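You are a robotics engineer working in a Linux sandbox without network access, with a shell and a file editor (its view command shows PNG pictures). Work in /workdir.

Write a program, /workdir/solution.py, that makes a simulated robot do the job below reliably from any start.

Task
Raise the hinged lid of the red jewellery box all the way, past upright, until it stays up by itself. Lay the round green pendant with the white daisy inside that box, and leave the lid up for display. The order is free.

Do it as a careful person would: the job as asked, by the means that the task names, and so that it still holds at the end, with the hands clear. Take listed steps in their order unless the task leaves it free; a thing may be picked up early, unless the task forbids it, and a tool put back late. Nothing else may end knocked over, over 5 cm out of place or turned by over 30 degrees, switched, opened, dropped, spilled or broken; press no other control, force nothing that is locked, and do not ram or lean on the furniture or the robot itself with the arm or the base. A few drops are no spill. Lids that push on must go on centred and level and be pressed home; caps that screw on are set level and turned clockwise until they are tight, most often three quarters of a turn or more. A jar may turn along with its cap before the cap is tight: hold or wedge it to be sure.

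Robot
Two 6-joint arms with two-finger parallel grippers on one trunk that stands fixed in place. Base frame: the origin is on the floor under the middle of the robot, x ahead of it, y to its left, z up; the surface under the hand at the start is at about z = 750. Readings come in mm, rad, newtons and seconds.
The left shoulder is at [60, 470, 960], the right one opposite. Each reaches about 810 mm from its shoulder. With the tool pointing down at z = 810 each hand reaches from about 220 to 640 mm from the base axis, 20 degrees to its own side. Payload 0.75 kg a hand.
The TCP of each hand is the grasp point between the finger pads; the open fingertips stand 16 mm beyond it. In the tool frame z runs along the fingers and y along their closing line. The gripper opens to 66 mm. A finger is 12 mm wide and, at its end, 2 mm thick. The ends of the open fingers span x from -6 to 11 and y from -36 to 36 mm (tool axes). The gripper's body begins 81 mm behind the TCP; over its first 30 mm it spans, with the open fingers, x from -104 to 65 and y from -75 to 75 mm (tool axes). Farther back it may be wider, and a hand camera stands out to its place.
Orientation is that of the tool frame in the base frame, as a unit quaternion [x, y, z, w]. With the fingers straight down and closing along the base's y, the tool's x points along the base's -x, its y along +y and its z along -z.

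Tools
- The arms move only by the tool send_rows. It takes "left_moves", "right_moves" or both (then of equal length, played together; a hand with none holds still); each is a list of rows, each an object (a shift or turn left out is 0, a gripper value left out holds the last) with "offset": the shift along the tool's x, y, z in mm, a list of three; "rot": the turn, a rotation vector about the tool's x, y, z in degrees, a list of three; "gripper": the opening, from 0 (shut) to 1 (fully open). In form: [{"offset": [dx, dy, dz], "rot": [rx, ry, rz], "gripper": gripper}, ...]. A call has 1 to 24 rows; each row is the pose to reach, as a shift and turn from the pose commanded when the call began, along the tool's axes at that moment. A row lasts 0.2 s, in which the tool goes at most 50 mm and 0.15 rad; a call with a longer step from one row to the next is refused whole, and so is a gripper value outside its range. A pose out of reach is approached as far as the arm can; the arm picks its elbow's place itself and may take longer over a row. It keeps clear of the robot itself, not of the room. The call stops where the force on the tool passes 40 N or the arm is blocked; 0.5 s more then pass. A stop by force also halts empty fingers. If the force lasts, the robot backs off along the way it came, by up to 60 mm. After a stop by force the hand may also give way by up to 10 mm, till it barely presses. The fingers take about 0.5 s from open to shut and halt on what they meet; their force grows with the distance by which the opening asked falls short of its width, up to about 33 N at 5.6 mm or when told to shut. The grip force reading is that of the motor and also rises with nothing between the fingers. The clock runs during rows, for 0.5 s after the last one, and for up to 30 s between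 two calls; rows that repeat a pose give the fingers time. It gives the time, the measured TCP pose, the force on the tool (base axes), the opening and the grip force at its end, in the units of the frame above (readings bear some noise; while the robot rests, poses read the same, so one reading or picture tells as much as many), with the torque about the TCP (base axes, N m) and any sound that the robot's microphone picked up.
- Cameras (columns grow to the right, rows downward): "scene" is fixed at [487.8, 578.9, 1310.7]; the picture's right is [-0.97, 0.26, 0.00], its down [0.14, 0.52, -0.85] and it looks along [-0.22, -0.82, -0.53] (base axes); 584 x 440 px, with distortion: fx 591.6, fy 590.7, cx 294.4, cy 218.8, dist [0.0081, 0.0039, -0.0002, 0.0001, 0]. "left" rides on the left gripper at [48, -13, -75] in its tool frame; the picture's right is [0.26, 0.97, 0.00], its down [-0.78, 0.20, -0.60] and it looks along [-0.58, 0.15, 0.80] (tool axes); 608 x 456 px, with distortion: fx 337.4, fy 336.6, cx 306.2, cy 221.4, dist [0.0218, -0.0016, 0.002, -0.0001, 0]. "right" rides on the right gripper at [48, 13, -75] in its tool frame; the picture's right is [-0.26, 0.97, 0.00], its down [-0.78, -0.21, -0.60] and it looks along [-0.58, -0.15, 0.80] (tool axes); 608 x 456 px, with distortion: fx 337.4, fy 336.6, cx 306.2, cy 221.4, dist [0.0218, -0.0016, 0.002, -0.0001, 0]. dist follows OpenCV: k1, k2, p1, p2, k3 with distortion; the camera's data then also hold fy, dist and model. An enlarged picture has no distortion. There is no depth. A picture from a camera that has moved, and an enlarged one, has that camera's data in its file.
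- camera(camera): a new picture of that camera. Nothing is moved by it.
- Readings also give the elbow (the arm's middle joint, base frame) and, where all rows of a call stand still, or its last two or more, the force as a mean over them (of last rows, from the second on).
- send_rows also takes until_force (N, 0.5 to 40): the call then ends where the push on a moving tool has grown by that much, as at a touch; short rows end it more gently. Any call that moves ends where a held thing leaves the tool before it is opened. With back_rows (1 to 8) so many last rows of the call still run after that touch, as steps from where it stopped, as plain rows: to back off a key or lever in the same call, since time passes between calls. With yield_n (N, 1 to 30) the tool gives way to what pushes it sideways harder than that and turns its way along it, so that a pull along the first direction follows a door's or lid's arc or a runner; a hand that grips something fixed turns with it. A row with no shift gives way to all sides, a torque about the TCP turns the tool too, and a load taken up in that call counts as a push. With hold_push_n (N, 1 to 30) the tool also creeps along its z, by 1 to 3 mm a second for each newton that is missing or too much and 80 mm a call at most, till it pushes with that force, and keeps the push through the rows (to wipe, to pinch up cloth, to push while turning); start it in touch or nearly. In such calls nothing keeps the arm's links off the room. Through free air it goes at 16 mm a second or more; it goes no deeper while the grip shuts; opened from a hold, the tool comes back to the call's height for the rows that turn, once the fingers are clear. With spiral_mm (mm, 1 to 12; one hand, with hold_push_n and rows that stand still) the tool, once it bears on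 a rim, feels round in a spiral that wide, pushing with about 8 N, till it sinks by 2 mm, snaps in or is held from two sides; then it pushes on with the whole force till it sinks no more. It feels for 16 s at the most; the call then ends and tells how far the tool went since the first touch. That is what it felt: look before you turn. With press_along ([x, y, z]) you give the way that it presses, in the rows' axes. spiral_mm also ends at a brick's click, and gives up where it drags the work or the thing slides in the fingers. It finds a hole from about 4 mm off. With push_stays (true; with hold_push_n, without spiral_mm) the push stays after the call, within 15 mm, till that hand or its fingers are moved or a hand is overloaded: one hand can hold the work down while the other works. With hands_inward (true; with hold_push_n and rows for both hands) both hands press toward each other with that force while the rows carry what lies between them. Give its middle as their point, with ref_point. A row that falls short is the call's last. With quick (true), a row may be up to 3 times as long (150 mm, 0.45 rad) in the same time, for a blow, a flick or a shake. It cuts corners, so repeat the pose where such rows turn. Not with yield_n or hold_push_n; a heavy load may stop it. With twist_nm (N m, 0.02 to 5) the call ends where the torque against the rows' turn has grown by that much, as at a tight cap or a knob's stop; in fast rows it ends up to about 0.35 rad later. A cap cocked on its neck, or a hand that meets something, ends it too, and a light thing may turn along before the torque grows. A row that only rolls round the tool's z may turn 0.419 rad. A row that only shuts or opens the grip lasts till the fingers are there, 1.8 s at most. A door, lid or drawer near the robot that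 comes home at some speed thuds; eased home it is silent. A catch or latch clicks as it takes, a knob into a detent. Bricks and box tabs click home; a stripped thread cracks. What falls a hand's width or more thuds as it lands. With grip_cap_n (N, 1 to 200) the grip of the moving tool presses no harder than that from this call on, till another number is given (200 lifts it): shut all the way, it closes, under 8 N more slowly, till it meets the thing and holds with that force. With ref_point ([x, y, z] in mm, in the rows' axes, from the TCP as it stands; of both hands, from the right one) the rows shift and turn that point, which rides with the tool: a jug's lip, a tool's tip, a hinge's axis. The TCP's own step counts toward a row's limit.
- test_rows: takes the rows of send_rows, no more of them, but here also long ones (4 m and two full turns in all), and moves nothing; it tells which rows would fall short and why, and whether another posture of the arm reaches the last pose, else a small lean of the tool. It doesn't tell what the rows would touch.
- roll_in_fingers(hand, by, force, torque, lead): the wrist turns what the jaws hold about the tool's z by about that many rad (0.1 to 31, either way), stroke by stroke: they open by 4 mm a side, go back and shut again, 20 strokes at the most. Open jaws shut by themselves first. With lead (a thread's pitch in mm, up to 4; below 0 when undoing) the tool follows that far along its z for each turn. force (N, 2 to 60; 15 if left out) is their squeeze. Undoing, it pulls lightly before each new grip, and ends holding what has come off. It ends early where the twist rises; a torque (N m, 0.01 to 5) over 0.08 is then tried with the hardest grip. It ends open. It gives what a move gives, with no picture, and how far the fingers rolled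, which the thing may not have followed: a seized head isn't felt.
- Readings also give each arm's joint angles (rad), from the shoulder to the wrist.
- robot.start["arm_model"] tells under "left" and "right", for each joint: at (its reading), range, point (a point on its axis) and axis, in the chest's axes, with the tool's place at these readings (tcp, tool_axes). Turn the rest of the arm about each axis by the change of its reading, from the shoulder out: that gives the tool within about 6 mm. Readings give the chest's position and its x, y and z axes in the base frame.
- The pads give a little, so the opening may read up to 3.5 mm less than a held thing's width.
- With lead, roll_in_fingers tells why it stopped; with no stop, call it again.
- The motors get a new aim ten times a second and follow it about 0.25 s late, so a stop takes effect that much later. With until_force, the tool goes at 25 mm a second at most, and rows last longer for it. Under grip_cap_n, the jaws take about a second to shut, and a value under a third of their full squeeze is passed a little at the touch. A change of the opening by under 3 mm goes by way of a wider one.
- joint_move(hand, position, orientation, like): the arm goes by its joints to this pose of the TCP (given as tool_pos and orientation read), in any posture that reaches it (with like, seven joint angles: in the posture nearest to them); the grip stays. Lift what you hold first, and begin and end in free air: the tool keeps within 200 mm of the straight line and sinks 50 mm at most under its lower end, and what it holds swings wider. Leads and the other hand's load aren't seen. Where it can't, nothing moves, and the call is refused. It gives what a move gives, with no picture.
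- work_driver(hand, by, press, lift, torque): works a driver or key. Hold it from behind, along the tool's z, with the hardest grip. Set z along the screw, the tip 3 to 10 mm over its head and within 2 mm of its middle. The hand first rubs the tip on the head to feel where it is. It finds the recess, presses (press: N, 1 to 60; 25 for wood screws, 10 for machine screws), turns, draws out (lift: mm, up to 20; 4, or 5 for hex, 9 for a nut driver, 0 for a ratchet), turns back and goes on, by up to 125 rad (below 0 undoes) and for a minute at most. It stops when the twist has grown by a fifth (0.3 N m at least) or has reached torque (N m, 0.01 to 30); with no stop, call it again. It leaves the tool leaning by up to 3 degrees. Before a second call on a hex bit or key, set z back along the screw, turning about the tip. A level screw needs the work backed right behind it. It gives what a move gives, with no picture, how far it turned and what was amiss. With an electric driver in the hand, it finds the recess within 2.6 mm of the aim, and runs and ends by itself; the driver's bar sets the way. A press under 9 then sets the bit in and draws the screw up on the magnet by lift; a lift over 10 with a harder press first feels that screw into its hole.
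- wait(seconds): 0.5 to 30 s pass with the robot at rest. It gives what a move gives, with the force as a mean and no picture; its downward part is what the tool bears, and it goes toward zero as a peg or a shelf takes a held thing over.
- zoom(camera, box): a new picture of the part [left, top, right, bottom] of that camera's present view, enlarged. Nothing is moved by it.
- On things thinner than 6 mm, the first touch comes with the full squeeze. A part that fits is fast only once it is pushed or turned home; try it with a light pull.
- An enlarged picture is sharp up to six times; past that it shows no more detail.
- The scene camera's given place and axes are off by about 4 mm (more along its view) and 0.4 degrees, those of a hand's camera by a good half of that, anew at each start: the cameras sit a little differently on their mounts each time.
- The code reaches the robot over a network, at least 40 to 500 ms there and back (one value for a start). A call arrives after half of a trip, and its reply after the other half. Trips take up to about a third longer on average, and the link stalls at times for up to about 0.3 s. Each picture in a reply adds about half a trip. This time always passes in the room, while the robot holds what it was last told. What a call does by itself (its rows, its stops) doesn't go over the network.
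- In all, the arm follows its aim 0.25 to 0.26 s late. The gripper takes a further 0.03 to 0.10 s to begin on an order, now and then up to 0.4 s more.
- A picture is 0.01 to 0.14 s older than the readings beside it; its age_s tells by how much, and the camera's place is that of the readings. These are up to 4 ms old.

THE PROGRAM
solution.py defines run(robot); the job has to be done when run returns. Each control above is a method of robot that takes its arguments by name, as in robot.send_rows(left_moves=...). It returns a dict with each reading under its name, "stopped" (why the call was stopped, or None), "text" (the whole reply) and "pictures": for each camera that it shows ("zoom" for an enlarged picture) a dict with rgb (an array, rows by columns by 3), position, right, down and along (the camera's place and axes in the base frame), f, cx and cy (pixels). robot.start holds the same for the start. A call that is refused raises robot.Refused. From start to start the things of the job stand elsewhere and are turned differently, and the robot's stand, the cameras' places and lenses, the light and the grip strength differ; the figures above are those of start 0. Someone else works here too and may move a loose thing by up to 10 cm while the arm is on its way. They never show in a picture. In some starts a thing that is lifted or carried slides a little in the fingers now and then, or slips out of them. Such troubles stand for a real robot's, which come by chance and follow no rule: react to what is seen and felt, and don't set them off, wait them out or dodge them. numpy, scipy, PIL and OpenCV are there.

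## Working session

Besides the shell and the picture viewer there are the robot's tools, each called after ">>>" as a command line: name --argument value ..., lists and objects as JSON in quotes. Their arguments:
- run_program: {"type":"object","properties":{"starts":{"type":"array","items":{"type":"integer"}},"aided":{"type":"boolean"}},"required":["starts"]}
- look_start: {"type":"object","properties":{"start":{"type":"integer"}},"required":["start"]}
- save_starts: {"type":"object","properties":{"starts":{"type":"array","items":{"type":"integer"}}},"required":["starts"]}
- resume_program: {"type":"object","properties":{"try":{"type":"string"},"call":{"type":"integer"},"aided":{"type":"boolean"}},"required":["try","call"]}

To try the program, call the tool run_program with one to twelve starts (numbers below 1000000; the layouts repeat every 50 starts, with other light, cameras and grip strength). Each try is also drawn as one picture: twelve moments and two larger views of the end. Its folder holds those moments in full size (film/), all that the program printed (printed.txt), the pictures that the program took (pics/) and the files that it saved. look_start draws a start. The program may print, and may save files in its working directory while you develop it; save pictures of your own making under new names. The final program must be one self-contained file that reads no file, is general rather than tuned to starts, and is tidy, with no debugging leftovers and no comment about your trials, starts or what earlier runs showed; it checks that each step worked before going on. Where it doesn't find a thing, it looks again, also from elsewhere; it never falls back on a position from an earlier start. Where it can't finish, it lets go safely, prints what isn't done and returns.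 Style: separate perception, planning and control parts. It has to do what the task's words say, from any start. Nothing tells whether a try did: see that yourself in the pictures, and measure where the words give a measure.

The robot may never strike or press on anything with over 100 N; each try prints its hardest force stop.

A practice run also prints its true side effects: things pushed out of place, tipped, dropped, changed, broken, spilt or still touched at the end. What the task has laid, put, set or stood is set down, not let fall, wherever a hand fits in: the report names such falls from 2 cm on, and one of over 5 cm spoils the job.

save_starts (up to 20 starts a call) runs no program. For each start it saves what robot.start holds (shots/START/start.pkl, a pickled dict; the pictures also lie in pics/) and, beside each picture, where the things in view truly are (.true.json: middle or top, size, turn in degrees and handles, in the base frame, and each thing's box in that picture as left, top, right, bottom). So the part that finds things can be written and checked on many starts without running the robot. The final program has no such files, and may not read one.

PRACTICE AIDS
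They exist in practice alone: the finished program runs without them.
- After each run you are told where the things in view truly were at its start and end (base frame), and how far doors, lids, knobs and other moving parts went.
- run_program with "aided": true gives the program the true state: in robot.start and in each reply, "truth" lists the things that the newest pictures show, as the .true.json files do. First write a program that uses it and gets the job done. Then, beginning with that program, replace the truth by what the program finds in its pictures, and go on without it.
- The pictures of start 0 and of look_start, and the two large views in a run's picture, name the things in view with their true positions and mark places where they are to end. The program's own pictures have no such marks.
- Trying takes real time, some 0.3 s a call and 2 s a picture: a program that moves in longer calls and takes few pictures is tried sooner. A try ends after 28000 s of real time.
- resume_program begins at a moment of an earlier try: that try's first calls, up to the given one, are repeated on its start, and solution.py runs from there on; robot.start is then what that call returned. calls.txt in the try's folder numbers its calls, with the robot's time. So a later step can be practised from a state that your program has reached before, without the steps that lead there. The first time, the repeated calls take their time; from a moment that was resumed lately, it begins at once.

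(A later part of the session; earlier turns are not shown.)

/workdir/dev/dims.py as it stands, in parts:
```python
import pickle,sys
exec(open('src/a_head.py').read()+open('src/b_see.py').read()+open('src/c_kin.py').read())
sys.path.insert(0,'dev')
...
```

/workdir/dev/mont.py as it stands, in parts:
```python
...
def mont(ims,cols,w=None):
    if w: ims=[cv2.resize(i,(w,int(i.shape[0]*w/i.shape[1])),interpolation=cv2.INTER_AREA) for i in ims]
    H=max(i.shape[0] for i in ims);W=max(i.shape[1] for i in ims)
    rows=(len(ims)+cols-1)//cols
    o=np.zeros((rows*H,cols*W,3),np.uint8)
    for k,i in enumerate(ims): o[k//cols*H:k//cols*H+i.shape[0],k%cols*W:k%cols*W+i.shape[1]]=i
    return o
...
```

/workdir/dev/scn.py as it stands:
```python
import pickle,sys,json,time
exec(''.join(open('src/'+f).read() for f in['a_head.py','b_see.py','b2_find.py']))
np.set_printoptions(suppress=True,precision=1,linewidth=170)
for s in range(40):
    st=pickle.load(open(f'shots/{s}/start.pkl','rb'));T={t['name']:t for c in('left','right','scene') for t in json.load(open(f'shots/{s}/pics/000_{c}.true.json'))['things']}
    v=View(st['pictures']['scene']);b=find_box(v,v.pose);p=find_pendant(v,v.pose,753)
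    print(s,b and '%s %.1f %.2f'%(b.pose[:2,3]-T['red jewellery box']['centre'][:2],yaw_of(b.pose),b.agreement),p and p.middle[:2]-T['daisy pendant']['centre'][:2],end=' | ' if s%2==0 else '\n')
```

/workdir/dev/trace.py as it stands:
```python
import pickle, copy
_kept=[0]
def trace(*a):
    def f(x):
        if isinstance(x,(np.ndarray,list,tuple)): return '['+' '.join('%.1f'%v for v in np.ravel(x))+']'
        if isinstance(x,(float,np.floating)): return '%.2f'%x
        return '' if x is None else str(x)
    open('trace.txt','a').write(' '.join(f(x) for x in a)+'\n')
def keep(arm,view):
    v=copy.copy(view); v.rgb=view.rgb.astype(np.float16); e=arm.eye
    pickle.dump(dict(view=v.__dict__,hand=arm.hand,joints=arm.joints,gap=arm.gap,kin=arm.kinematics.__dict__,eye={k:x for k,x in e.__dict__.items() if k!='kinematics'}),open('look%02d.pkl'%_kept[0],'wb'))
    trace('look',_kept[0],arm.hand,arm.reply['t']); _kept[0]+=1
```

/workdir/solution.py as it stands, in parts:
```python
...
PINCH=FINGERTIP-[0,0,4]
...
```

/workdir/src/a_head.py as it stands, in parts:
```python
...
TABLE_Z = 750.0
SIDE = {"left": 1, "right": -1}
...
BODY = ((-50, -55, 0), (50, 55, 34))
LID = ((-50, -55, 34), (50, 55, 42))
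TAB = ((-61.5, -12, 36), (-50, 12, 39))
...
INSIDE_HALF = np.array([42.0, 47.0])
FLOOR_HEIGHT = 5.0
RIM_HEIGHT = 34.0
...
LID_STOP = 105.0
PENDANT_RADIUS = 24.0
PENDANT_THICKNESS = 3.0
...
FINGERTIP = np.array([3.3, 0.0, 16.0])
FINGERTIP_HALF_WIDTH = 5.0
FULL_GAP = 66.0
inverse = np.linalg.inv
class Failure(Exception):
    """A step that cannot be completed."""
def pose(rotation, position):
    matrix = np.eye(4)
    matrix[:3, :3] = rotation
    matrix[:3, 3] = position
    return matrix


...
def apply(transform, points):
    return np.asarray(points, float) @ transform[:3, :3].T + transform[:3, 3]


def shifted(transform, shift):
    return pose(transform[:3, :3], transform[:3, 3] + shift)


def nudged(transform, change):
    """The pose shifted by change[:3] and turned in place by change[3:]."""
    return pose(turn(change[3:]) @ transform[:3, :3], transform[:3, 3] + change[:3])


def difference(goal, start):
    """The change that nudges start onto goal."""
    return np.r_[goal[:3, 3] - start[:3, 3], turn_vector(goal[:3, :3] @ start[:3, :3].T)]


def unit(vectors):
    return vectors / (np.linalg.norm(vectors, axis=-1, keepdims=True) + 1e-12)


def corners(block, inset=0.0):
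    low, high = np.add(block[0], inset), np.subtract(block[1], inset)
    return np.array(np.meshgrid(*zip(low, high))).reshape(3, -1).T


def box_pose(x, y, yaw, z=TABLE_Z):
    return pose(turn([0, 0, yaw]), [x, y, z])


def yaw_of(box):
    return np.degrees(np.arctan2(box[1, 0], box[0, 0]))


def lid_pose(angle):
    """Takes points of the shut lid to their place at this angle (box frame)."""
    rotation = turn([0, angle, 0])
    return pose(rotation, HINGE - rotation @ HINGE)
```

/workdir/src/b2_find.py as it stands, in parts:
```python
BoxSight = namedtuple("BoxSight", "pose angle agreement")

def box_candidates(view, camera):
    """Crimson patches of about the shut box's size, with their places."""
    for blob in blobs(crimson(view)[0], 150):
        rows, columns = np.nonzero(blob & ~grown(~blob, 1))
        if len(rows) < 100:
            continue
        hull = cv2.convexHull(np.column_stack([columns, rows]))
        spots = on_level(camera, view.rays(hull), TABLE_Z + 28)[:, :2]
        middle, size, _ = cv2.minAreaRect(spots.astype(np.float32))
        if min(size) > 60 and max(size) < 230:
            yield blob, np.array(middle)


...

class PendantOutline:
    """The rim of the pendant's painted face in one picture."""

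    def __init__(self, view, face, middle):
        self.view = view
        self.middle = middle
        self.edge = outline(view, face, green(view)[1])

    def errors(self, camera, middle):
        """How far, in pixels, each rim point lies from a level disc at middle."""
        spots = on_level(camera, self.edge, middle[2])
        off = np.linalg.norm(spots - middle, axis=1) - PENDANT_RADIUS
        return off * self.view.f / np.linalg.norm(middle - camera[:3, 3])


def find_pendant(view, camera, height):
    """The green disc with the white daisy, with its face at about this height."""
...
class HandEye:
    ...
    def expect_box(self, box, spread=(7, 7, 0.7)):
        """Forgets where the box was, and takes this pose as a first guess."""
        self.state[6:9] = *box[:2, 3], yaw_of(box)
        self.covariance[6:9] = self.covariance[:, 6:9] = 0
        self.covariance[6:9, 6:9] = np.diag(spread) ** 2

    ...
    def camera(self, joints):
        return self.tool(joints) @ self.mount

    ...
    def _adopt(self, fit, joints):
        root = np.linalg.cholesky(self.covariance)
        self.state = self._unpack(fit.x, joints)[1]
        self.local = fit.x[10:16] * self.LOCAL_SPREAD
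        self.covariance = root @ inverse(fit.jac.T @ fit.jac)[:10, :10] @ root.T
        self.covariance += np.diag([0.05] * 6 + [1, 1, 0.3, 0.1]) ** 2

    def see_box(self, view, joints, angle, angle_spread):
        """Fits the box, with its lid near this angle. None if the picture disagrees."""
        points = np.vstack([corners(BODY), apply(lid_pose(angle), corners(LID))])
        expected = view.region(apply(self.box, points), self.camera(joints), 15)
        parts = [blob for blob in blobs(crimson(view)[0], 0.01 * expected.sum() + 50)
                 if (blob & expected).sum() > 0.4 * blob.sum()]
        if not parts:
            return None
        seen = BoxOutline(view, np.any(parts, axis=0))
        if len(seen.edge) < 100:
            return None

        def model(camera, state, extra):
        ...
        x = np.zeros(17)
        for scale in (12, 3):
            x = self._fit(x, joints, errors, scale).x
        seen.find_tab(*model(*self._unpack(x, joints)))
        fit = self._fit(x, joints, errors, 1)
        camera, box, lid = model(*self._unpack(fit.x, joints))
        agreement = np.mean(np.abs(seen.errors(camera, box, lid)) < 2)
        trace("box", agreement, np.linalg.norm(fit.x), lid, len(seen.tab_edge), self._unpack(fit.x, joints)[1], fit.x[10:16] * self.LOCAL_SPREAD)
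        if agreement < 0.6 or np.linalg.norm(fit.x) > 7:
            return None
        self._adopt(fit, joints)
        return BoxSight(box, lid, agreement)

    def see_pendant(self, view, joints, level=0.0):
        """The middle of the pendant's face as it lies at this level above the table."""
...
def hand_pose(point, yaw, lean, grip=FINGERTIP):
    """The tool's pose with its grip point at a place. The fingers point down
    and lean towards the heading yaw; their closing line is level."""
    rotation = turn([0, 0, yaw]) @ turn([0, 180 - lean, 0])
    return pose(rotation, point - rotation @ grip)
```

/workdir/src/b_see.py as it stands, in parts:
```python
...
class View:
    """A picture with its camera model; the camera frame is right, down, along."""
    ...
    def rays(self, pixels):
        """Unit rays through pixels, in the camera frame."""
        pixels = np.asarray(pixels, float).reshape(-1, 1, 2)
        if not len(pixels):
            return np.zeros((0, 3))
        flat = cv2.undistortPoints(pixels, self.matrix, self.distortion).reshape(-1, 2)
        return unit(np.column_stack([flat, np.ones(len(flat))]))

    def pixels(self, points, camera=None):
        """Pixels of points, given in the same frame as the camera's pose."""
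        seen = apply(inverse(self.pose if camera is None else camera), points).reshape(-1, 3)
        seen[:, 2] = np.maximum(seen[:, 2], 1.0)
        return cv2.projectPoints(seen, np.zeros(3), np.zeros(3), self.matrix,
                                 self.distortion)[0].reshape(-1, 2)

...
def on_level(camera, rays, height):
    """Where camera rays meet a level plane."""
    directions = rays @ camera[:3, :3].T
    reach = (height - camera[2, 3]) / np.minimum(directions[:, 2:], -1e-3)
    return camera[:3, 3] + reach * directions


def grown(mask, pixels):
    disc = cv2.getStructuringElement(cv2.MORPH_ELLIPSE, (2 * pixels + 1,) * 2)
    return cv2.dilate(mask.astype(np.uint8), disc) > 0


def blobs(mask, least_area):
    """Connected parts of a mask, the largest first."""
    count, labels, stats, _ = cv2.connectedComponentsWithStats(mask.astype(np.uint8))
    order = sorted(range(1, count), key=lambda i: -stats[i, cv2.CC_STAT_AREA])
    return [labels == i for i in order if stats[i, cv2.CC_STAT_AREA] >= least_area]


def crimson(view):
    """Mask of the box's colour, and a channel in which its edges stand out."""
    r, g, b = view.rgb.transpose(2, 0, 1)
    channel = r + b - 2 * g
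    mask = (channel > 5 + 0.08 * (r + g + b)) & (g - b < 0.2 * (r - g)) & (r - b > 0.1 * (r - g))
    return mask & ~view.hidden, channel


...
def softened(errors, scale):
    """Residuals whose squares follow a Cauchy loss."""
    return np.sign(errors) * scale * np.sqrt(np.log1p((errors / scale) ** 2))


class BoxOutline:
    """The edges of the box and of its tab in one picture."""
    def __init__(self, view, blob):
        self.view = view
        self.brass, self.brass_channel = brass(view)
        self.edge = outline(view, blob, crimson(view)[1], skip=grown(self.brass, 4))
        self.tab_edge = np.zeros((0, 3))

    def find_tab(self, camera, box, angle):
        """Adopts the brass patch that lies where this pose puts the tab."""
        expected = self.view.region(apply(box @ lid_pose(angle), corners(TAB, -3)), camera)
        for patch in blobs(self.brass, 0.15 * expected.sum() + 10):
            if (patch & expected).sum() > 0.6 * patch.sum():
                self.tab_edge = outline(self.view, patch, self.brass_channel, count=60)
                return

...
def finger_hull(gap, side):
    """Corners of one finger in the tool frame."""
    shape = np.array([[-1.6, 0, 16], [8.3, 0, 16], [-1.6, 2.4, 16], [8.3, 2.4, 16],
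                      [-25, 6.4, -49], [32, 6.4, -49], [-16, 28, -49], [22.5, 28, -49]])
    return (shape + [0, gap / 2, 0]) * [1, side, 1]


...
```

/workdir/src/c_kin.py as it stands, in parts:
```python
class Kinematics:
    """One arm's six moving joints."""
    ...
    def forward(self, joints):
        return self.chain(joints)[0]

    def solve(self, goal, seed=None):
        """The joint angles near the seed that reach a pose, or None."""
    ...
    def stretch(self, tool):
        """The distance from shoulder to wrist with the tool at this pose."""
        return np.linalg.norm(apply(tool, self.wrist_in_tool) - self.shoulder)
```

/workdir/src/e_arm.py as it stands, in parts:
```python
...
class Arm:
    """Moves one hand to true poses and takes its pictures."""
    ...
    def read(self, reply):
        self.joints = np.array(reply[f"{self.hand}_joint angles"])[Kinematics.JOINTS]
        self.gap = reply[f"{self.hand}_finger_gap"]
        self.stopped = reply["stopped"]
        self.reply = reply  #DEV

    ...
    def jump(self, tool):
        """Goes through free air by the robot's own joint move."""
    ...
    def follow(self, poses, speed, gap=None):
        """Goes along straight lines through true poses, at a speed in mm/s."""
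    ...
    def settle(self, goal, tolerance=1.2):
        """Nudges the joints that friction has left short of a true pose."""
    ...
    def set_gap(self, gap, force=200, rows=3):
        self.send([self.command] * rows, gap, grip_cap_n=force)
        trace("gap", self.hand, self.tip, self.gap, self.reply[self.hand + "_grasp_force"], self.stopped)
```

View /workdir/dev/m.png

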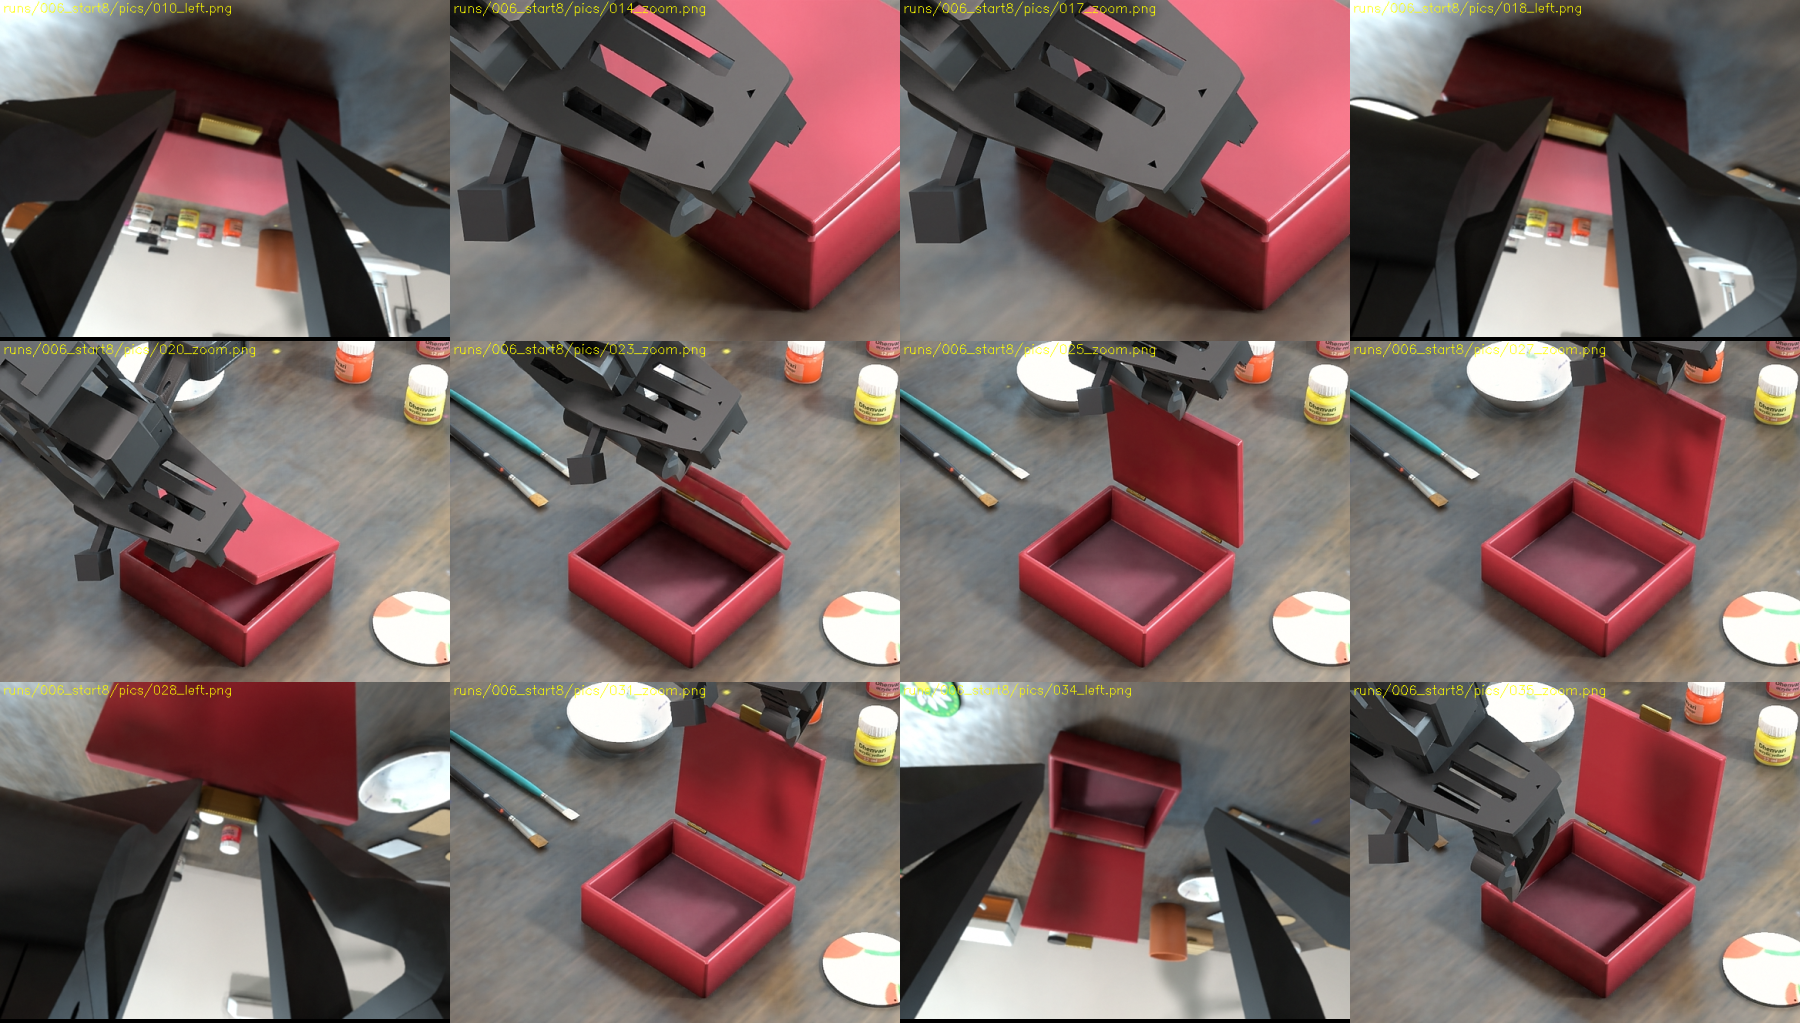

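```bash
cd /workdir; cat > src/d_plan.py <<'E'
MAX_STRETCH = 578.0
CARRY_HEIGHT = RIM_HEIGHT + 7
RELEASE_GAP = 2 * PENDANT_RADIUS + 6
LEANS = (0, 5, 10, 15)

Grasp = namedtuple("Grasp", "yaw lean clearance")
Placing = namedtuple("Placing", "yaw lean clearance spot")


def rim_pose(foot, yaw, lean):
    """The tool's pose around the pendant whose underside is centred on foot.
    A leaning hand takes the rim nearer to the lower corner of its fingertips."""
    aside = min(0.15 * lean, 2.0)
    lift = (FINGERTIP_HALF_WIDTH - aside) * np.sin(np.radians(lean))
    return hand_pose(np.add(foot, [0, 0, lift]), yaw, lean, FINGERTIP + [aside, 0, 0])


def hand_points(gap):
    """Points that stand for the hand's bulk, in the tool frame."""
    parts = [finger_hull(gap, -1), finger_hull(gap, 1),
             corners(((-22, -75, -100), (22, 75, -55))),
             corners(((-118, -26, -135), (-60, 26, -94))),
             corners(((38, -30, -102), (72, 30, -66)))]
    first, second = np.triu_indices(8, 1)
    return np.vstack([np.linspace(part[first], part[second], 9).reshape(-1, 3) for part in parts])


def distance_to_block(points, block):
    beyond = np.maximum(np.subtract(block[0], points), np.subtract(points, block[1]))
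    return np.linalg.norm(np.maximum(beyond, 0), axis=-1)


def clearance(points, lid_angle):
    """The least distance of points (box frame) from the open box's walls and
    lid. The lid is given a wider berth."""
    inside = np.maximum((INSIDE_HALF - np.abs(points[:, :2])).min(1), 0)
    walls = np.hypot(distance_to_block(points, BODY), inside)
    on_lid = apply(inverse(lid_pose(lid_angle)), points)
    lid = np.minimum(distance_to_block(on_lid, LID), distance_to_block(on_lid, TAB))
    return min(walls.min(), lid.min() / 2)


def heading(kinematics, point):
    """The direction from the shoulder to a point."""
    x, y = point[:2] - kinematics.shoulder[:2]
    return np.degrees(np.arctan2(y, x))


def comfortable(kinematics, tool):
    """Whether the arm reaches a pose with elbow and wrist both bent."""
    if kinematics.stretch(tool) > MAX_STRETCH:
        return False
    joints = kinematics.solve(tool)
    return joints is not None and joints[4] > 0.2


def plan_grasp(kinematics, foot, lean, box, lid_angle):
    """The roomiest way to take the pendant from the table, or None."""
    points = hand_points(FULL_GAP)
    options = []
    for swing in range(-90, 91, 10):
        yaw = heading(kinematics, foot) + swing
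        tool = rim_pose(foot, yaw, lean)
        room = clearance(apply(inverse(box) @ tool, points), lid_angle)
        options.append((min(room, 15) - 0.02 * abs(swing), Grasp(yaw, lean, room)))
    for _, grasp in sorted(options, reverse=True):
        if grasp.clearance > 2 and comfortable(kinematics, rim_pose(foot, grasp.yaw, lean)):
            return grasp
    return None


def plan_placing(kinematics, lean, box, lid_angle):
    """The roomiest way to set the pendant on the box's floor (box frame), or None."""
    points = hand_points(RELEASE_GAP)
    straight = heading(kinematics, box[:3, 3]) - yaw_of(box)
    options = []
    for yaw in np.arange(0, 91, 10) * (1 if straight > 0 else -1):
        for x, y in np.mgrid[-8:9:2, -8:9:4].reshape(2, -1).T:
            spot = (x, y, FLOOR_HEIGHT)
            tool = rim_pose(spot, yaw, lean)
            if kinematics.stretch(box @ tool) <= MAX_STRETCH:
                room = clearance(apply(tool, points), lid_angle)
                options.append((room - 0.01 * abs(yaw - straight), Placing(yaw, lean, room, spot)))
    for _, placing in sorted(options, reverse=True):
        if comfortable(kinematics, box @ rim_pose(placing.spot, placing.yaw, lean)):
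            return placing
    return None


E
cat > dev/pl.py <<'E'
import pickle,sys,json,time
exec(''.join(open('src/'+f).read() for f in['a_head.py','b_see.py','b2_find.py','c_kin.py','d_plan.py']))
S={}
for s in range(40):
    T={t['name']:t for c in('left','right','scene') for t in json.load(open(f'shots/{s}/pics/000_{c}.true.json'))['things']}
    S.setdefault(tuple(T['red jewellery box']['centre'][:2]),[]).append((s,T['daisy pendant']['centre'][:2]))
st=pickle.load(open(f'shots/0/start.pkl','rb'));K={h:Kinematics(st,h) for h in SIDE}
S[(490,20)]=[];S[(440,-30)]=[];S[(490,120)]=[]
for B,L in S.items():
    box=box_pose(*B,0);print(B)
    for h in K:
        o=[]
        for lean in(0,5,10,15,20):
            p=plan_placing(K[h],lean,box,104);o.append('-' if p is None else '%d:%.1f(%d,%d)'%(p.yaw,p.clearance,*p.spot[:2]))
        print('  ',h[0],*o,'| pick',*['%d:%s'%(s,next((l for l in(0,5,10,15,20) if plan_grasp(K[h],np.r_[P,750],l,box,104)),'-')) for s,P in L])
E
time python3 dev/pl.py
```

```text
(440.0, 20.0)
   l - -50:0.0(8,8) -40:0.6(-6,8) -30:3.3(0,-4) 0:4.8(6,0) | pick 0:- 5:10 6:15 7:- 10:- 29:- 33:0
   r - - 50:0.0(-6,-8) 30:3.3(0,4) 0:4.8(-6,0) | pick 0:0 5:0 6:0 7:0 10:0 29:0 33:0
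(440.0, 70.0)
   l -50:0.0(8,8) -50:0.0(8,8) -40:0.6(-6,8) -30:3.3(0,-4) 0:4.8(6,0) | pick 1:- 26:- 30:5
   r - - - - - | pick 1:0 26:0 30:0
(390.0, 70.0)
   l -50:0.0(8,8) -50:0.0(8,8) -40:0.6(-6,8) -30:3.3(0,-4) 0:4.8(6,0) | pick 2:- 4:15 11:- 12:15 14:- 18:20 21:20 23:0 28:- 31:5 34:0 36:- 38:0
   r - - - 50:0.6(-2,-8) 30:4.2(2,4) | pick 2:0 4:0 11:0 12:0 14:0 18:0 21:0 23:0 28:0 31:0 34:0 36:0 38:0
(490.0, -30.0)
   l - - - - - | pick 3:20
   r - - 40:0.6(-6,-4) 30:3.3(0,4) 0:4.8(6,0) | pick 3:0
(390.0, 20.0)
   l -50:0.0(8,8) -50:0.0(8,8) -40:0.6(-6,8) -30:3.3(0,-4) 0:4.8(6,0) | pick 8:- 22:15 25:- 32:-
   r - 60:0.0(8,-4) 40:0.6(-6,8) 30:3.3(0,4) 0:4.8(6,0) | pick 8:0 22:0 25:0 32:0
(440.0, 120.0)
   l -40:0.0(8,8) -40:0.0(8,8) -40:0.6(-6,8) -30:3.3(0,-4) 0:4.8(6,0) | pick 9:5 17:20 39:10
   r - - - - - | pick 9:0 17:0 39:0
(490.0, 70.0)
   l - -40:0.0(8,8) -40:0.6(-6,8) -30:3.3(0,-4) 0:4.8(6,0) | pick 13:- 24:- 35:0 37:5
   r - - - - - | pick 13:0 24:0 35:0 37:0
(390.0, 120.0)
   l -50:0.0(8,8) -50:0.0(8,8) -40:0.6(-6,8) -30:3.3(0,-4) 0:4.8(6,0) | pick 15:0 16:0 19:15 20:0 27:-
   r - - - - - | pick 15:0 16:10 19:0 20:0 27:0
(490, 20)
   l - - - -30:3.3(0,-4) 0:4.8(-2,0) | pick
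   r - - - - 50:0.0(0,-8) | pick
(440, -30)
   l - - - -50:0.6(-2,8) -30:4.2(4,-4) | pick
   r 50:0.0(-2,-8) 50:0.0(8,4) 40:0.6(-6,8) 30:3.3(0,4) 0:4.8(6,0) | pick
(490, 120)
   l -40:0.0(8,8) -40:0.0(8,8) -40:0.6(-6,8) -30:3.3(0,-4) 0:4.8(6,0) | pick
   r - - - - - | pick
real	0m9.202s
user	0m9.306s
sys	0m0.067s
```

```bash
cd /workdir; cat > dev/ov.py <<'E'
import pickle,sys,json,time
exec(''.join(open('src/'+f).read() for f in['a_head.py','b_see.py','b2_find.py','c_kin.py','d_plan.py']))
sys.path.insert(0,'dev');from mont import mont
def draw(p,T,gap,up=1):
    v=View(p);im=cv2.resize(np.clip(p['rgb'][...,::-1]*1.6,0,255).astype(np.uint8),None,fx=up,fy=up,interpolation=cv2.INTER_CUBIC)
    parts=[finger_hull(gap,-1),finger_hull(gap,1)]+[corners(b) for b in BL]
    for part,c in zip(parts,[(0,255,0),(0,255,0),(0,255,255),(255,0,255),(255,255,0)]):
        px=np.rint(v.pixels(apply(T,part))*up).astype(int)
        for i in range(8):
            for b in(1,2,4):
                if i&b: cv2.line(im,tuple(px[i]),tuple(px[i^b]),c,1)
    return im
BL=[((-22, -75, -100), (22, 75, -55)),((-118, -26, -135), (-60, 26, -94)),((38, -30, -102), (72, 30, -66))]
log=pickle.load(open('runs/003_start0/log.pkl','rb'));st=pickle.load(open('shots/0/start.pkl','rb'));K=Kinematics(st,'left')
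T=K.forward(np.array(log[2][1]['left_joint angles'])[K.JOINTS]+np.radians([.7,-.7,.9,-.4,-2.4,3.2]));T=shifted(T,[0,-8,0])
o=[draw(log[3][1]['pictures']['zoom'],T,66,1.5)]
st=pickle.load(open('shots/6/start.pkl','rb'));K=Kinematics(st,'right')
T=K.forward(np.array(st['right_joint angles'])[K.JOINTS]+np.radians([.7,.4,-.5,-1.8,.3,-.7]));T=shifted(T,[1,2,0])
o.append(draw(st['pictures']['scene'],T,66,3.3)[:660,200:900])
cv2.imwrite('dev/m.png',mont(o,2))
E
python3 dev/ov.py
```

```text
(no output)
```

View /workdir/dev/m.png

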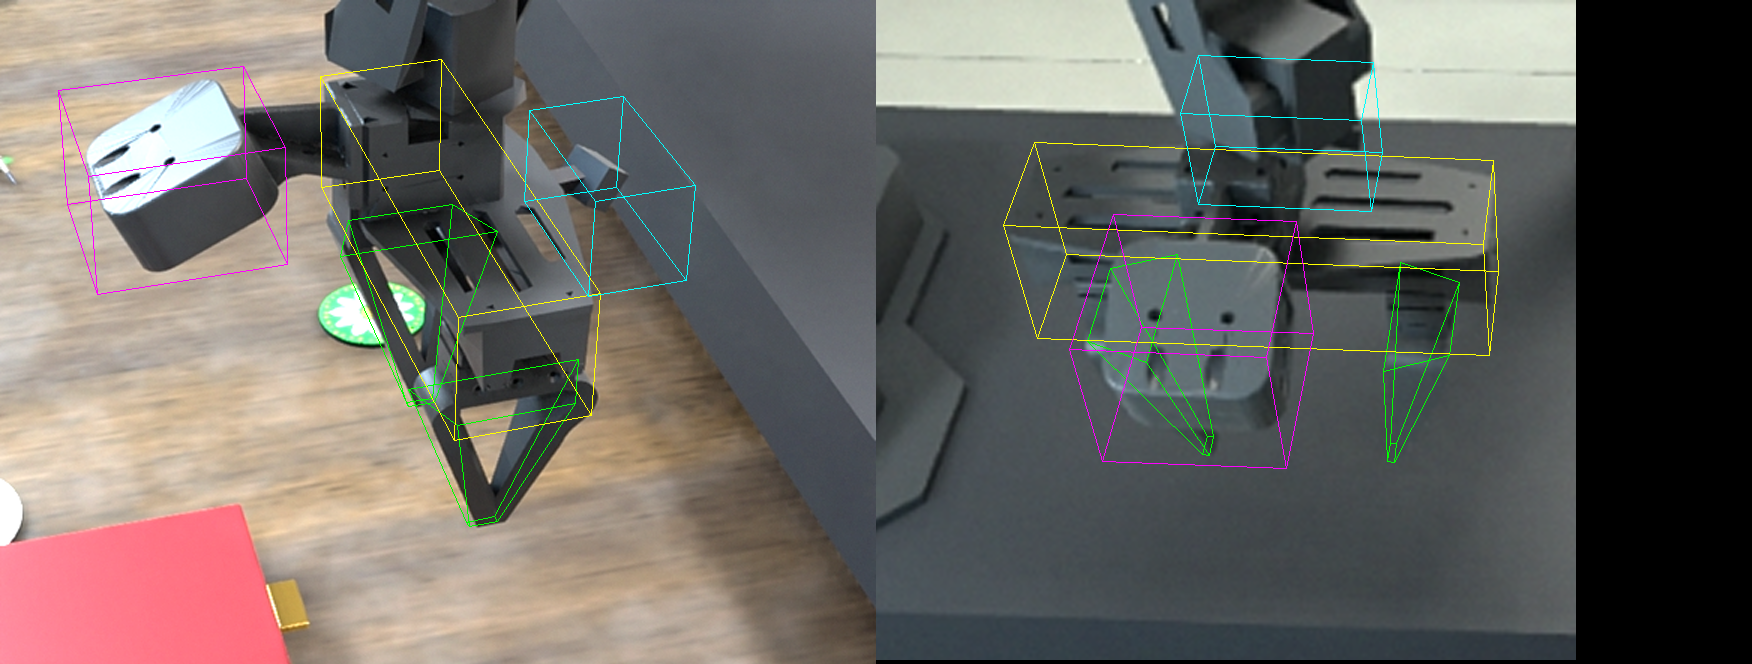

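```bash
cd /workdir; sed -i 's/((-22, -75, -100), (22, 75, -55))/((-18, -75, -100), (20, 75, -70))/; s/((-118, -26, -135), (-60, 26, -94))/((-108, -24, -135), (-58, 24, -91))/; s/((38, -30, -102), (72, 30, -66))/((38, -26, -100), (66, 26, -70))/; s/^RELEASE_GAP = .*/RELEASE_GAP = 2 * PENDANT_RADIUS + 4/' src/d_plan.py; sed -i 's/(0,5,10,15,20)/(10,15,20,25,30,35)/g' dev/pl.py; python3 dev/pl.py
```

```text
(440.0, 20.0)
   l -50:1.8(0,-8) -40:2.4(2,0) -40:5.8(8,-4) -30:4.8(8,-8) -20:3.3(8,-8) 0:2.6(8,0) | pick 0:- 5:10 6:15 7:- 10:- 29:30 33:10
   r 50:0.0(-6,-8) 40:2.4(2,4) 40:5.8(8,8) 30:4.8(8,8) 20:3.3(8,8) 0:2.6(8,0) | pick 0:10 5:10 6:10 7:10 10:10 29:10 33:10
(440.0, 70.0)
   l -50:1.8(0,-8) -40:2.4(2,0) -40:5.8(8,-4) -30:4.8(8,-8) -20:3.3(8,-8) 0:2.6(8,0) | pick 1:- 26:- 30:10
   r - - - 50:1.7(6,0) 50:1.7(8,8) 20:0.7(8,8) | pick 1:10 26:10 30:10
(390.0, 70.0)
   l -50:1.8(0,-8) -40:2.4(2,0) -40:5.8(8,-4) -30:4.8(8,-8) -20:3.3(8,-8) 0:2.6(8,0) | pick 2:- 4:15 11:35 12:15 14:30 18:20 21:20 23:10 28:25 31:10 34:10 36:35 38:10
   r - 60:0.5(0,-8) 40:5.8(8,4) 30:4.8(8,8) 20:3.3(8,8) 20:0.7(8,8) | pick 2:10 4:10 11:10 12:10 14:10 18:10 21:10 23:10 28:10 31:10 34:10 36:10 38:10
(490.0, -30.0)
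   l - - - -50:1.7(6,0) -30:2.1(8,-8) -20:0.7(8,-8) | pick 3:20
   r 50:0.6(-4,-4) 40:2.4(2,8) 40:5.8(8,8) 30:4.8(8,8) 20:3.3(8,8) 0:2.6(8,0) | pick 3:10
(390.0, 20.0)
   l -50:1.8(0,-8) -40:2.4(2,0) -40:5.8(8,-4) -30:4.8(8,-8) -20:3.3(8,-8) 0:2.6(8,0) | pick 8:30 22:15 25:- 32:35
   r 50:1.8(0,8) 40:2.4(2,8) 40:5.8(8,8) 30:4.8(8,8) 20:3.3(8,8) 0:2.6(8,0) | pick 8:10 22:10 25:10 32:10
(440.0, 120.0)
   l -50:1.8(0,-8) -40:2.4(2,0) -40:5.8(8,-4) -30:4.8(8,-8) -20:3.3(8,-8) 0:2.6(8,0) | pick 9:10 17:20 39:10
   r - - - - - 60:0.0(2,-8) | pick 9:10 17:10 39:10
(490.0, 70.0)
   l -50:1.8(0,-8) -40:2.4(2,0) -40:5.8(8,-4) -30:4.8(8,-8) -20:3.3(8,-8) 0:2.6(8,0) | pick 13:25 24:30 35:10 37:10
   r - - - - 50:0.0(-6,-8) 50:0.0(8,0) | pick 13:10 24:10 35:10 37:10
(390.0, 120.0)
   l -50:1.8(0,-8) -40:2.4(2,0) -40:5.8(8,-4) -30:4.8(8,-8) -20:3.3(8,-8) 0:2.6(8,0) | pick 15:10 16:10 19:15 20:10 27:25
   r - - - - 60:0.6(8,0) 60:0.0(8,8) | pick 15:10 16:10 19:10 20:10 27:10
(490, 20)
   l - -40:2.4(2,0) -40:5.8(8,-4) -30:4.8(8,-8) -20:3.3(8,-8) 0:2.6(8,0) | pick
   r - - 50:0.0(0,-8) 40:4.1(8,4) 20:3.3(8,8) 20:0.7(8,8) | pick
(440, -30)
   l - -50:2.2(4,4) -40:5.8(8,-4) -30:4.8(8,-8) -20:3.3(8,-8) 0:2.6(8,0) | pick
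   r 50:1.8(0,8) 40:2.4(2,8) 40:5.8(8,8) 30:4.8(8,8) 20:3.3(8,8) 0:2.6(8,0) | pick
(490, 120)
   l -50:1.8(0,-8) -40:2.4(2,0) -40:5.8(8,-4) -30:4.8(8,-8) -20:3.3(8,-8) 0:2.6(8,0) | pick
   r - - - - - - | pick
```

```bash
cd /workdir; python3 - <<'E'
s=open('src/b2_find.py').read()
a=s.index('def box_candidates');b=s.index('class PendantOutline')
s=s[:a]+'''def box_region(view, camera, box, angle, grow=0):
    return (view.region(apply(box, corners(BODY)), camera, grow)
            | view.region(apply(box @ lid_pose(angle), corners(LID)), camera, grow))


def fit_box(view, camera, blob):
    """The box that best explains a crimson patch, seen from a known pose, or None."""
    seen = BoxOutline(view, blob)
    ray = view.rays(np.mean(np.nonzero(blob), axis=1)[::-1])
    per_mm = view.f / np.linalg.norm(on_level(camera, ray, TABLE_Z + 30)[0] - camera[:3, 3])
    if len(seen.edge) < 60 or not 4000 < blob.sum() / per_mm ** 2 < 80000:
        return None

    def residuals(x, scale):
        errors = seen.errors(camera, box_pose(*x[:4]), x[4]) / per_mm
        beyond = x[4] - np.clip(x[4], 0, LID_STOP)
        return np.r_[softened(errors, scale), (x[3] - TABLE_Z) / 2, 10 * beyond]

    best = None
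    for angle, middle in ((0, [0, 0, 25]), (100, [30, 0, 45])):
        x, y, _ = on_level(camera, ray, TABLE_Z + middle[2])[0] - middle
        for yaw in (0, -35, 35):
            fit = least_squares(residuals, [x, y, yaw, TABLE_Z, angle], args=(5,), max_nfev=30).x
            seen.find_tab(camera, box_pose(*fit[:4]), fit[4])
            fit = least_squares(residuals, fit, args=(1.5,), max_nfev=30).x
            box = box_pose(*fit[:4])
            region = box_region(view, camera, box, fit[4]) & ~view.hidden
            close = np.abs(seen.errors(camera, box, fit[4])) < max(1.5 * per_mm, 1.5)
            agreement = close.mean() * (region & blob).sum() / (region | blob).sum()
            if agreement > (0.5 if best is None else best.agreement):
                foot = on_level(camera, unit(apply(inverse(camera), [box[:3, 3]])), TABLE_Z)[0]
                best = BoxSight(pose(box[:3, :3], foot), fit[4], agreement)
    return best


def find_box(view, camera):
    """The box, shut or open, anywhere in a picture; or None."""
    mask = crimson(view)[0]
    sights = [fit_box(view, camera, blob & mask) for blob in blobs(grown(mask, 2), 400)[:3]]
    return max(filter(None, sights), key=lambda sight: sight.agreement, default=None)


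'''+s[b:]
s=s.replace('''        points = np.vstack([corners(BODY), apply(lid_pose(angle), corners(LID))])
        expected = view.region(apply(self.box, points), self.camera(joints), 15)
''','''        expected = box_region(view, self.camera(joints), self.box, angle, 15)
''')
s=s.replace('''        if agreement < 0.6 or np.linalg.norm(fit.x) > 7:
            return None
        self._adopt(fit, joints)
        return BoxSight''','''        if agreement < 0.6 or np.linalg.norm(fit.x) > 6 or np.linalg.norm(fit.x[6:9]) > 3:
            return None
        self._adopt(fit, joints)
        return BoxSight''')
open('src/b2_find.py','w').write(s)
s=open('src/b_see.py').read()
s=s.replace('''        expected = self.view.region(apply(box @ lid_pose(angle), corners(TAB, -3)), camera)
        for patch in blobs(self.brass, 0.15''','''        self.tab_edge = np.zeros((0, 3))
        expected = self.view.region(apply(box @ lid_pose(angle), corners(TAB, -3)), camera)
        for patch in blobs(self.brass, 0.1''')
open('src/b_see.py','w').write(s)
s=open('src/d_plan.py').read()
s=s.replace("LEANS = (0, 5, 10, 15)\n","PLACING_LEANS = (20, 25)\nPINCH = FINGERTIP - [0, 0, 4]\nPINCH_SPOT = np.array([-59.0, 0.0, 37.5])\n").replace("min(0.15 * lean, 2.0)","min(0.15 * lean, 3.0)")
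s+='''def tab_pose(box, angle, lean, spot=PINCH_SPOT):
    """The tool's pose while it pinches the tab with the lid at this angle."""
    return box @ hand_pose(apply(lid_pose(angle), spot), 0, lean, PINCH)


def plan_swing(kinematics, box):
    """The least lean with which a hand can follow the tab all the way, or None."""
    for lean in range(25, 51, 5):
        if all(comfortable(kinematics, tab_pose(box, angle, lean))
               for angle in (0, 50, LID_STOP + 5)):
            return lean
    return None


def backed_off(tool, back, up):
    """The pose drawn back against its heading and raised."""
    forward = unit(np.cross(tool[:3, 1], [0, 0, 1]))
    return shifted(tool, [0, 0, up] - back * forward)


def plan_delivery(kinematics, foot, box, lid_angle):
    """A grasp and a placing by which one hand brings the pendant into the box, or None."""
    for lean in PLACING_LEANS:
        grasp = plan_grasp(kinematics, foot, lean, box, lid_angle)
        placing = grasp and plan_placing(kinematics, lean, box, lid_angle)
        if placing and placing.clearance > 3:
            return grasp, placing
    return None


def plan_route(start, goal, box, lid_angle):
    """Poses that lead from start to goal, over the box and its lid if need be."""
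    points = hand_points(FULL_GAP)

    def room(tool):
        return clearance(apply(inverse(box) @ tool, points), lid_angle)

    needed = min(12, 0.8 * room(start), 0.8 * room(goal))
    for height in TABLE_Z + np.array([0, 90, 130, 190]):
        route = [shifted(tool, [0, 0, max(height - tool[2, 3], 0)]) for tool in (start, goal)]
        change = difference(route[1], route[0])
        if all(room(nudged(route[0], share * change)) >= needed for share in np.linspace(0, 1, 30)):
            break
    return route + [goal]


'''
open('src/d_plan.py','w').write(s)
E
cat > src/f_job.py <<'E'
class Job:
    """The steps of the task, and what is known so far about the two things."""

    def __init__(self, robot):
        self.robot = robot
        self.arms = {hand: Arm(robot, hand) for hand in SIDE}
        self.scene = View(robot.start["pictures"]["scene"])
        self.active = None
        self.box = None
        self.lid_angle = 0.0
        self.pendant = None

    def Z(self, X, w=70):
        c=self.scene.pixels(X)[0]; c=np.clip(c,[w,w*.75],[583-w,439-w*.75]); self.robot.zoom(camera='scene',box=[int(c[0]-w),int(c[1]-w*.75),int(c[0]+w),int(c[1]+w*.75)])

    def use(self, arm):
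        if self.active is arm:
            return
        for other in self.arms.values():
            if other is not arm:
                self.park(other)
        arm.eye.expect_box(self.box)
        self.active = arm

    def park(self, arm):
        side = SIDE[arm.hand]
        self.travel(arm, hand_pose(np.array([280, side * 350, 950]), -side * 30, 5))

    def travel(self, arm, goal):
        if not arm.command_known:
            arm.jump(shifted(arm.tool, [0, 0, 5]))
        if not arm.follow(plan_route(arm.tool, goal, self.box, self.lid_angle), 150, gap=FULL_GAP):
            raise Failure("stopped on the way")

    def look_at_box(self, arm, angle_spread, view=None):
        view = view or arm.look()
        sight = arm.eye.see_box(view, arm.joints, self.lid_angle, angle_spread)
        if sight is None:
            arm.eye.expect_box(arm.eye.box, (25, 25, 10))
            sight = arm.eye.see_box(view, arm.joints, self.lid_angle, angle_spread)
        if sight is None:
            raise Failure("the box is not where it was")
        self.box, self.lid_angle = sight.pose, sight.angle
        return view

    def raise_lid(self):
        leans = {arm: plan_swing(arm.kinematics, self.box) for arm in self.arms.values()}
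        arm = min((arm for arm in leans if leans[arm]), key=leans.get)
        lean = leans[arm]
        trace('lean', lean)
        self.use(arm)
        self.travel(arm, backed_off(tab_pose(self.box, 0, 8), 30, 85))
        self.look_at_box(arm, 0.3)
        self.travel(arm, backed_off(tab_pose(self.box, 0, 30), 22, 22))
        self.look_at_box(arm, 0.3)
        arm.follow([backed_off(tab_pose(self.box, 0, 30), 1.5, 0)], 30, gap=44)
        self.look_at_box(arm, 0.3)
        arm.settle(tab_pose(self.box, 0, 30))
        arm.set_gap(0, 2.5, 8)
        spot = apply(inverse(self.box) @ arm.tool, PINCH)
        angles = np.arange(3, LID_STOP + 4, 3)
        arm.follow([tab_pose(self.box, a, np.interp(a, [0, 70, 105], [30, max(45, lean), lean]), spot) for a in angles], 50)
        arm.look()
        arm.set_gap(44)
        self.Z(self.box[:3, 3] + [0, 0, 70], 100)
        arm.follow([backed_off(arm.tool, 40, 15)], 60)
        arm.eye.expect_box(self.box, (10, 10, 4))
        self.lid_angle = 102
        self.travel(arm, backed_off(tab_pose(self.box, 0, 20), 40, 70))
        self.look_at_box(arm, 6)

    def pick(self, arm, lean):
        self.use(arm)
        grasp = plan_grasp(arm.kinematics, self.pendant, lean, self.box, self.lid_angle)
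        trace('grasp', *grasp)

        def goal():
            return rim_pose(self.pendant, grasp.yaw, lean)

        def look():
            middle = arm.eye.see_pendant(arm.look(), arm.joints)
            if middle is None:
                raise Failure("the pendant is not where it was")
            self.pendant = middle - [0, 0, PENDANT_THICKNESS]

        self.travel(arm, backed_off(goal(), 30 + 1.5 * lean, 65))
        look()
        self.travel(arm, backed_off(goal(), 5, 18))
        look()
        arm.follow([backed_off(goal(), 0, 4)], 25)
        look()
        arm.settle(backed_off(goal(), 0, 3.5))
        arm.follow([backed_off(goal(), 0, -3)], 15)
        look()
        arm.set_gap(0, 20, 6)
        arm.look()
        self.Z(self.pendant, 45)
        arm.follow([backed_off(goal(), 0, CARRY_HEIGHT)], 40)
        arm.look()
        if abs(arm.gap - 47) > 4:
            raise Failure("the pendant is not in the fingers")

    def place(self, arm, placing):
        def goal():
            return self.box @ rim_pose(placing.spot, placing.yaw, placing.lean)

        up = CARRY_HEIGHT - FLOOR_HEIGHT
        arm.follow([backed_off(goal(), 110, up)], 80)
        self.look_at_box(arm, 1)
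        arm.follow([backed_off(goal(), 0, up)], 60)
        arm.settle(backed_off(goal(), 0, up), 2)
        arm.look()
        arm.follow([backed_off(goal(), 0, -3)], 25)
        arm.look()
        self.Z(self.box[:3, 3] + [0, 0, 70], 100)
        arm.set_gap(RELEASE_GAP)
        arm.follow([backed_off(goal(), 10, 45)], 30)
        self.travel(arm, backed_off(goal(), 70, 90))
        view = self.look_at_box(arm, 3)
        arm.eye.see_pendant(view, arm.joints, FLOOR_HEIGHT)

    def do(self):
        self.box = find_box(self.scene, self.scene.pose).pose
        self.pendant = find_pendant(self.scene, self.scene.pose, TABLE_Z + 3).middle - [0, 0, 3]
        self.raise_lid()
        for arm in self.arms.values():
            plan = plan_delivery(arm.kinematics, self.pendant, self.box, self.lid_angle)
            if plan:
                grasp, placing = plan
                trace(arm.hand, *placing)
                self.use(arm)
                self.travel(arm, backed_off(self.box @ rim_pose(placing.spot, placing.yaw, placing.lean), 120, 90))
                self.look_at_box(arm, 1)
                self.pick(arm, grasp.lean)
                self.place(arm, placing)
                return


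def run(robot):
    job = Job(robot)
    try:
        job.do()
    except Failure as problem:
        print(problem)
        robot.camera(camera='scene')
E
cat > dev/build.sh <<'E'
cd /workdir; cat src/a_head.py dev/trace.py src/b_see.py src/b2_find.py src/c_kin.py src/d_plan.py src/e_arm.py src/f_job.py > solution.py
E
sh dev/build.sh; time python3 dev/scn.py | cut -c1-100 | awk '{printf "%s\n",$0}' | sed 's/  */ /g' | head -20
```

```text
0 [-0.6 -8.7] 0.5 0.98 [ -1.9 -11. ] | 1 [ 8.2 -8. ] -0.0 0.96 [ 9.9 -4.5]
2 [-10.2 2.8] -0.0 0.88 [-9.3 3.5] | 3 [ 0.3 -3.4] -0.4 0.96 [ 0.2 -3.1]
4 [-4.8 2.7] -0.0 0.92 [-6.1 5.6] | 5 [3.7 6.1] 0.2 0.96 [1.1 4. ]
6 [0.9 2.4] -0.0 0.97 [1.5 3.5] | 7 [-1.9 1.2] -0.3 0.96 [-1.5 2.8]
8 [-4.9 2.4] 0.3 0.95 [-4.7 1.2] | 9 [ 5.5 -7.9] 0.0 0.87 [ 2.8 -6.1]
10 [ 1.7 -0.6] 0.1 0.96 [ 2.8 -2.2] | 11 [ 2.3 -3.4] -0.1 0.93 [ 2.7 -4.7]
12 [-8.8 -1.9] 0.1 0.94 [-9.2 -1.8] | 13 [-1.2 9.6] -0.0 0.96 [1.1 9.5]
14 [-5.2 -6.1] -0.2 0.92 [-4.4 -6.5] | 15 [ 1.8 -0.4] 0.0 0.96 [3.3 2. ]
16 [-3.2 1.4] -0.1 0.93 [-4.4 3.5] | 17 [-0.9 -6.8] -0.3 0.97 [-1.9 -5.3]
18 [ 5.2 14.1] -0.1 0.96 [ 4.1 11.9] | 19 [4.1 0.5] -0.2 0.96 [4.4 2.7]
20 [3.9 1.5] -0.5 0.94 [3.2 3.5] | 21 [1.2 3.9] 0.0 0.95 [-0.5 3.4]
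22 [12.6 4.3] 0.3 0.95 [8.4 1.1] | 23 [-0.9 1.4] -0.4 0.93 [0.2 4.1]
24 [ 8.7 -9.5] 0.1 0.92 [12.9 -7.4] | 25 [ 6.3 -3.1] 0.2 0.96 [ 7.9 -3.7]
26 [-13.1 4.8] 0.1 0.93 [-12.1 1.6] | 27 [ 0.9 -3.4] -0.3 0.96 [2.2 0.9]
28 [-2.1 -5.5] 0.1 0.94 [-2.9 -5.5] | 29 [-2.4 5. ] 0.1 0.87 [-1.6 4.9]
30 [ 1.8 -2.4] 0.5 0.96 [ 3.7 -1.9] | 31 [1.1 2.6] 0.1 0.98 [0.9 2. ]
32 [ 7.8 -0.2] 0.5 0.96 [ 8.8 -1. ] | 33 [-0.8 -4.2] 0.2 0.92 [ 1.3 -5. ]
34 [5.4 4.8] 0.0 0.93 [6.6 4.8] | 35 [7.7 2.1] -0.2 0.96 [11.5 3.9]
36 [-1.7 0.6] -0.6 0.95 [-1.9 -0.4] | 37 [7.5 3.8] 0.1 0.97 [10.7 7. ]
38 [-0.6 -5. ] -0.4 0.96 [-2. -4.6] | 39 [11.5 -4.6] -0.3 0.93 [16.5 -0.9]
real	0m23.534s
user	0m23.668s
sys	0m0.214s
```

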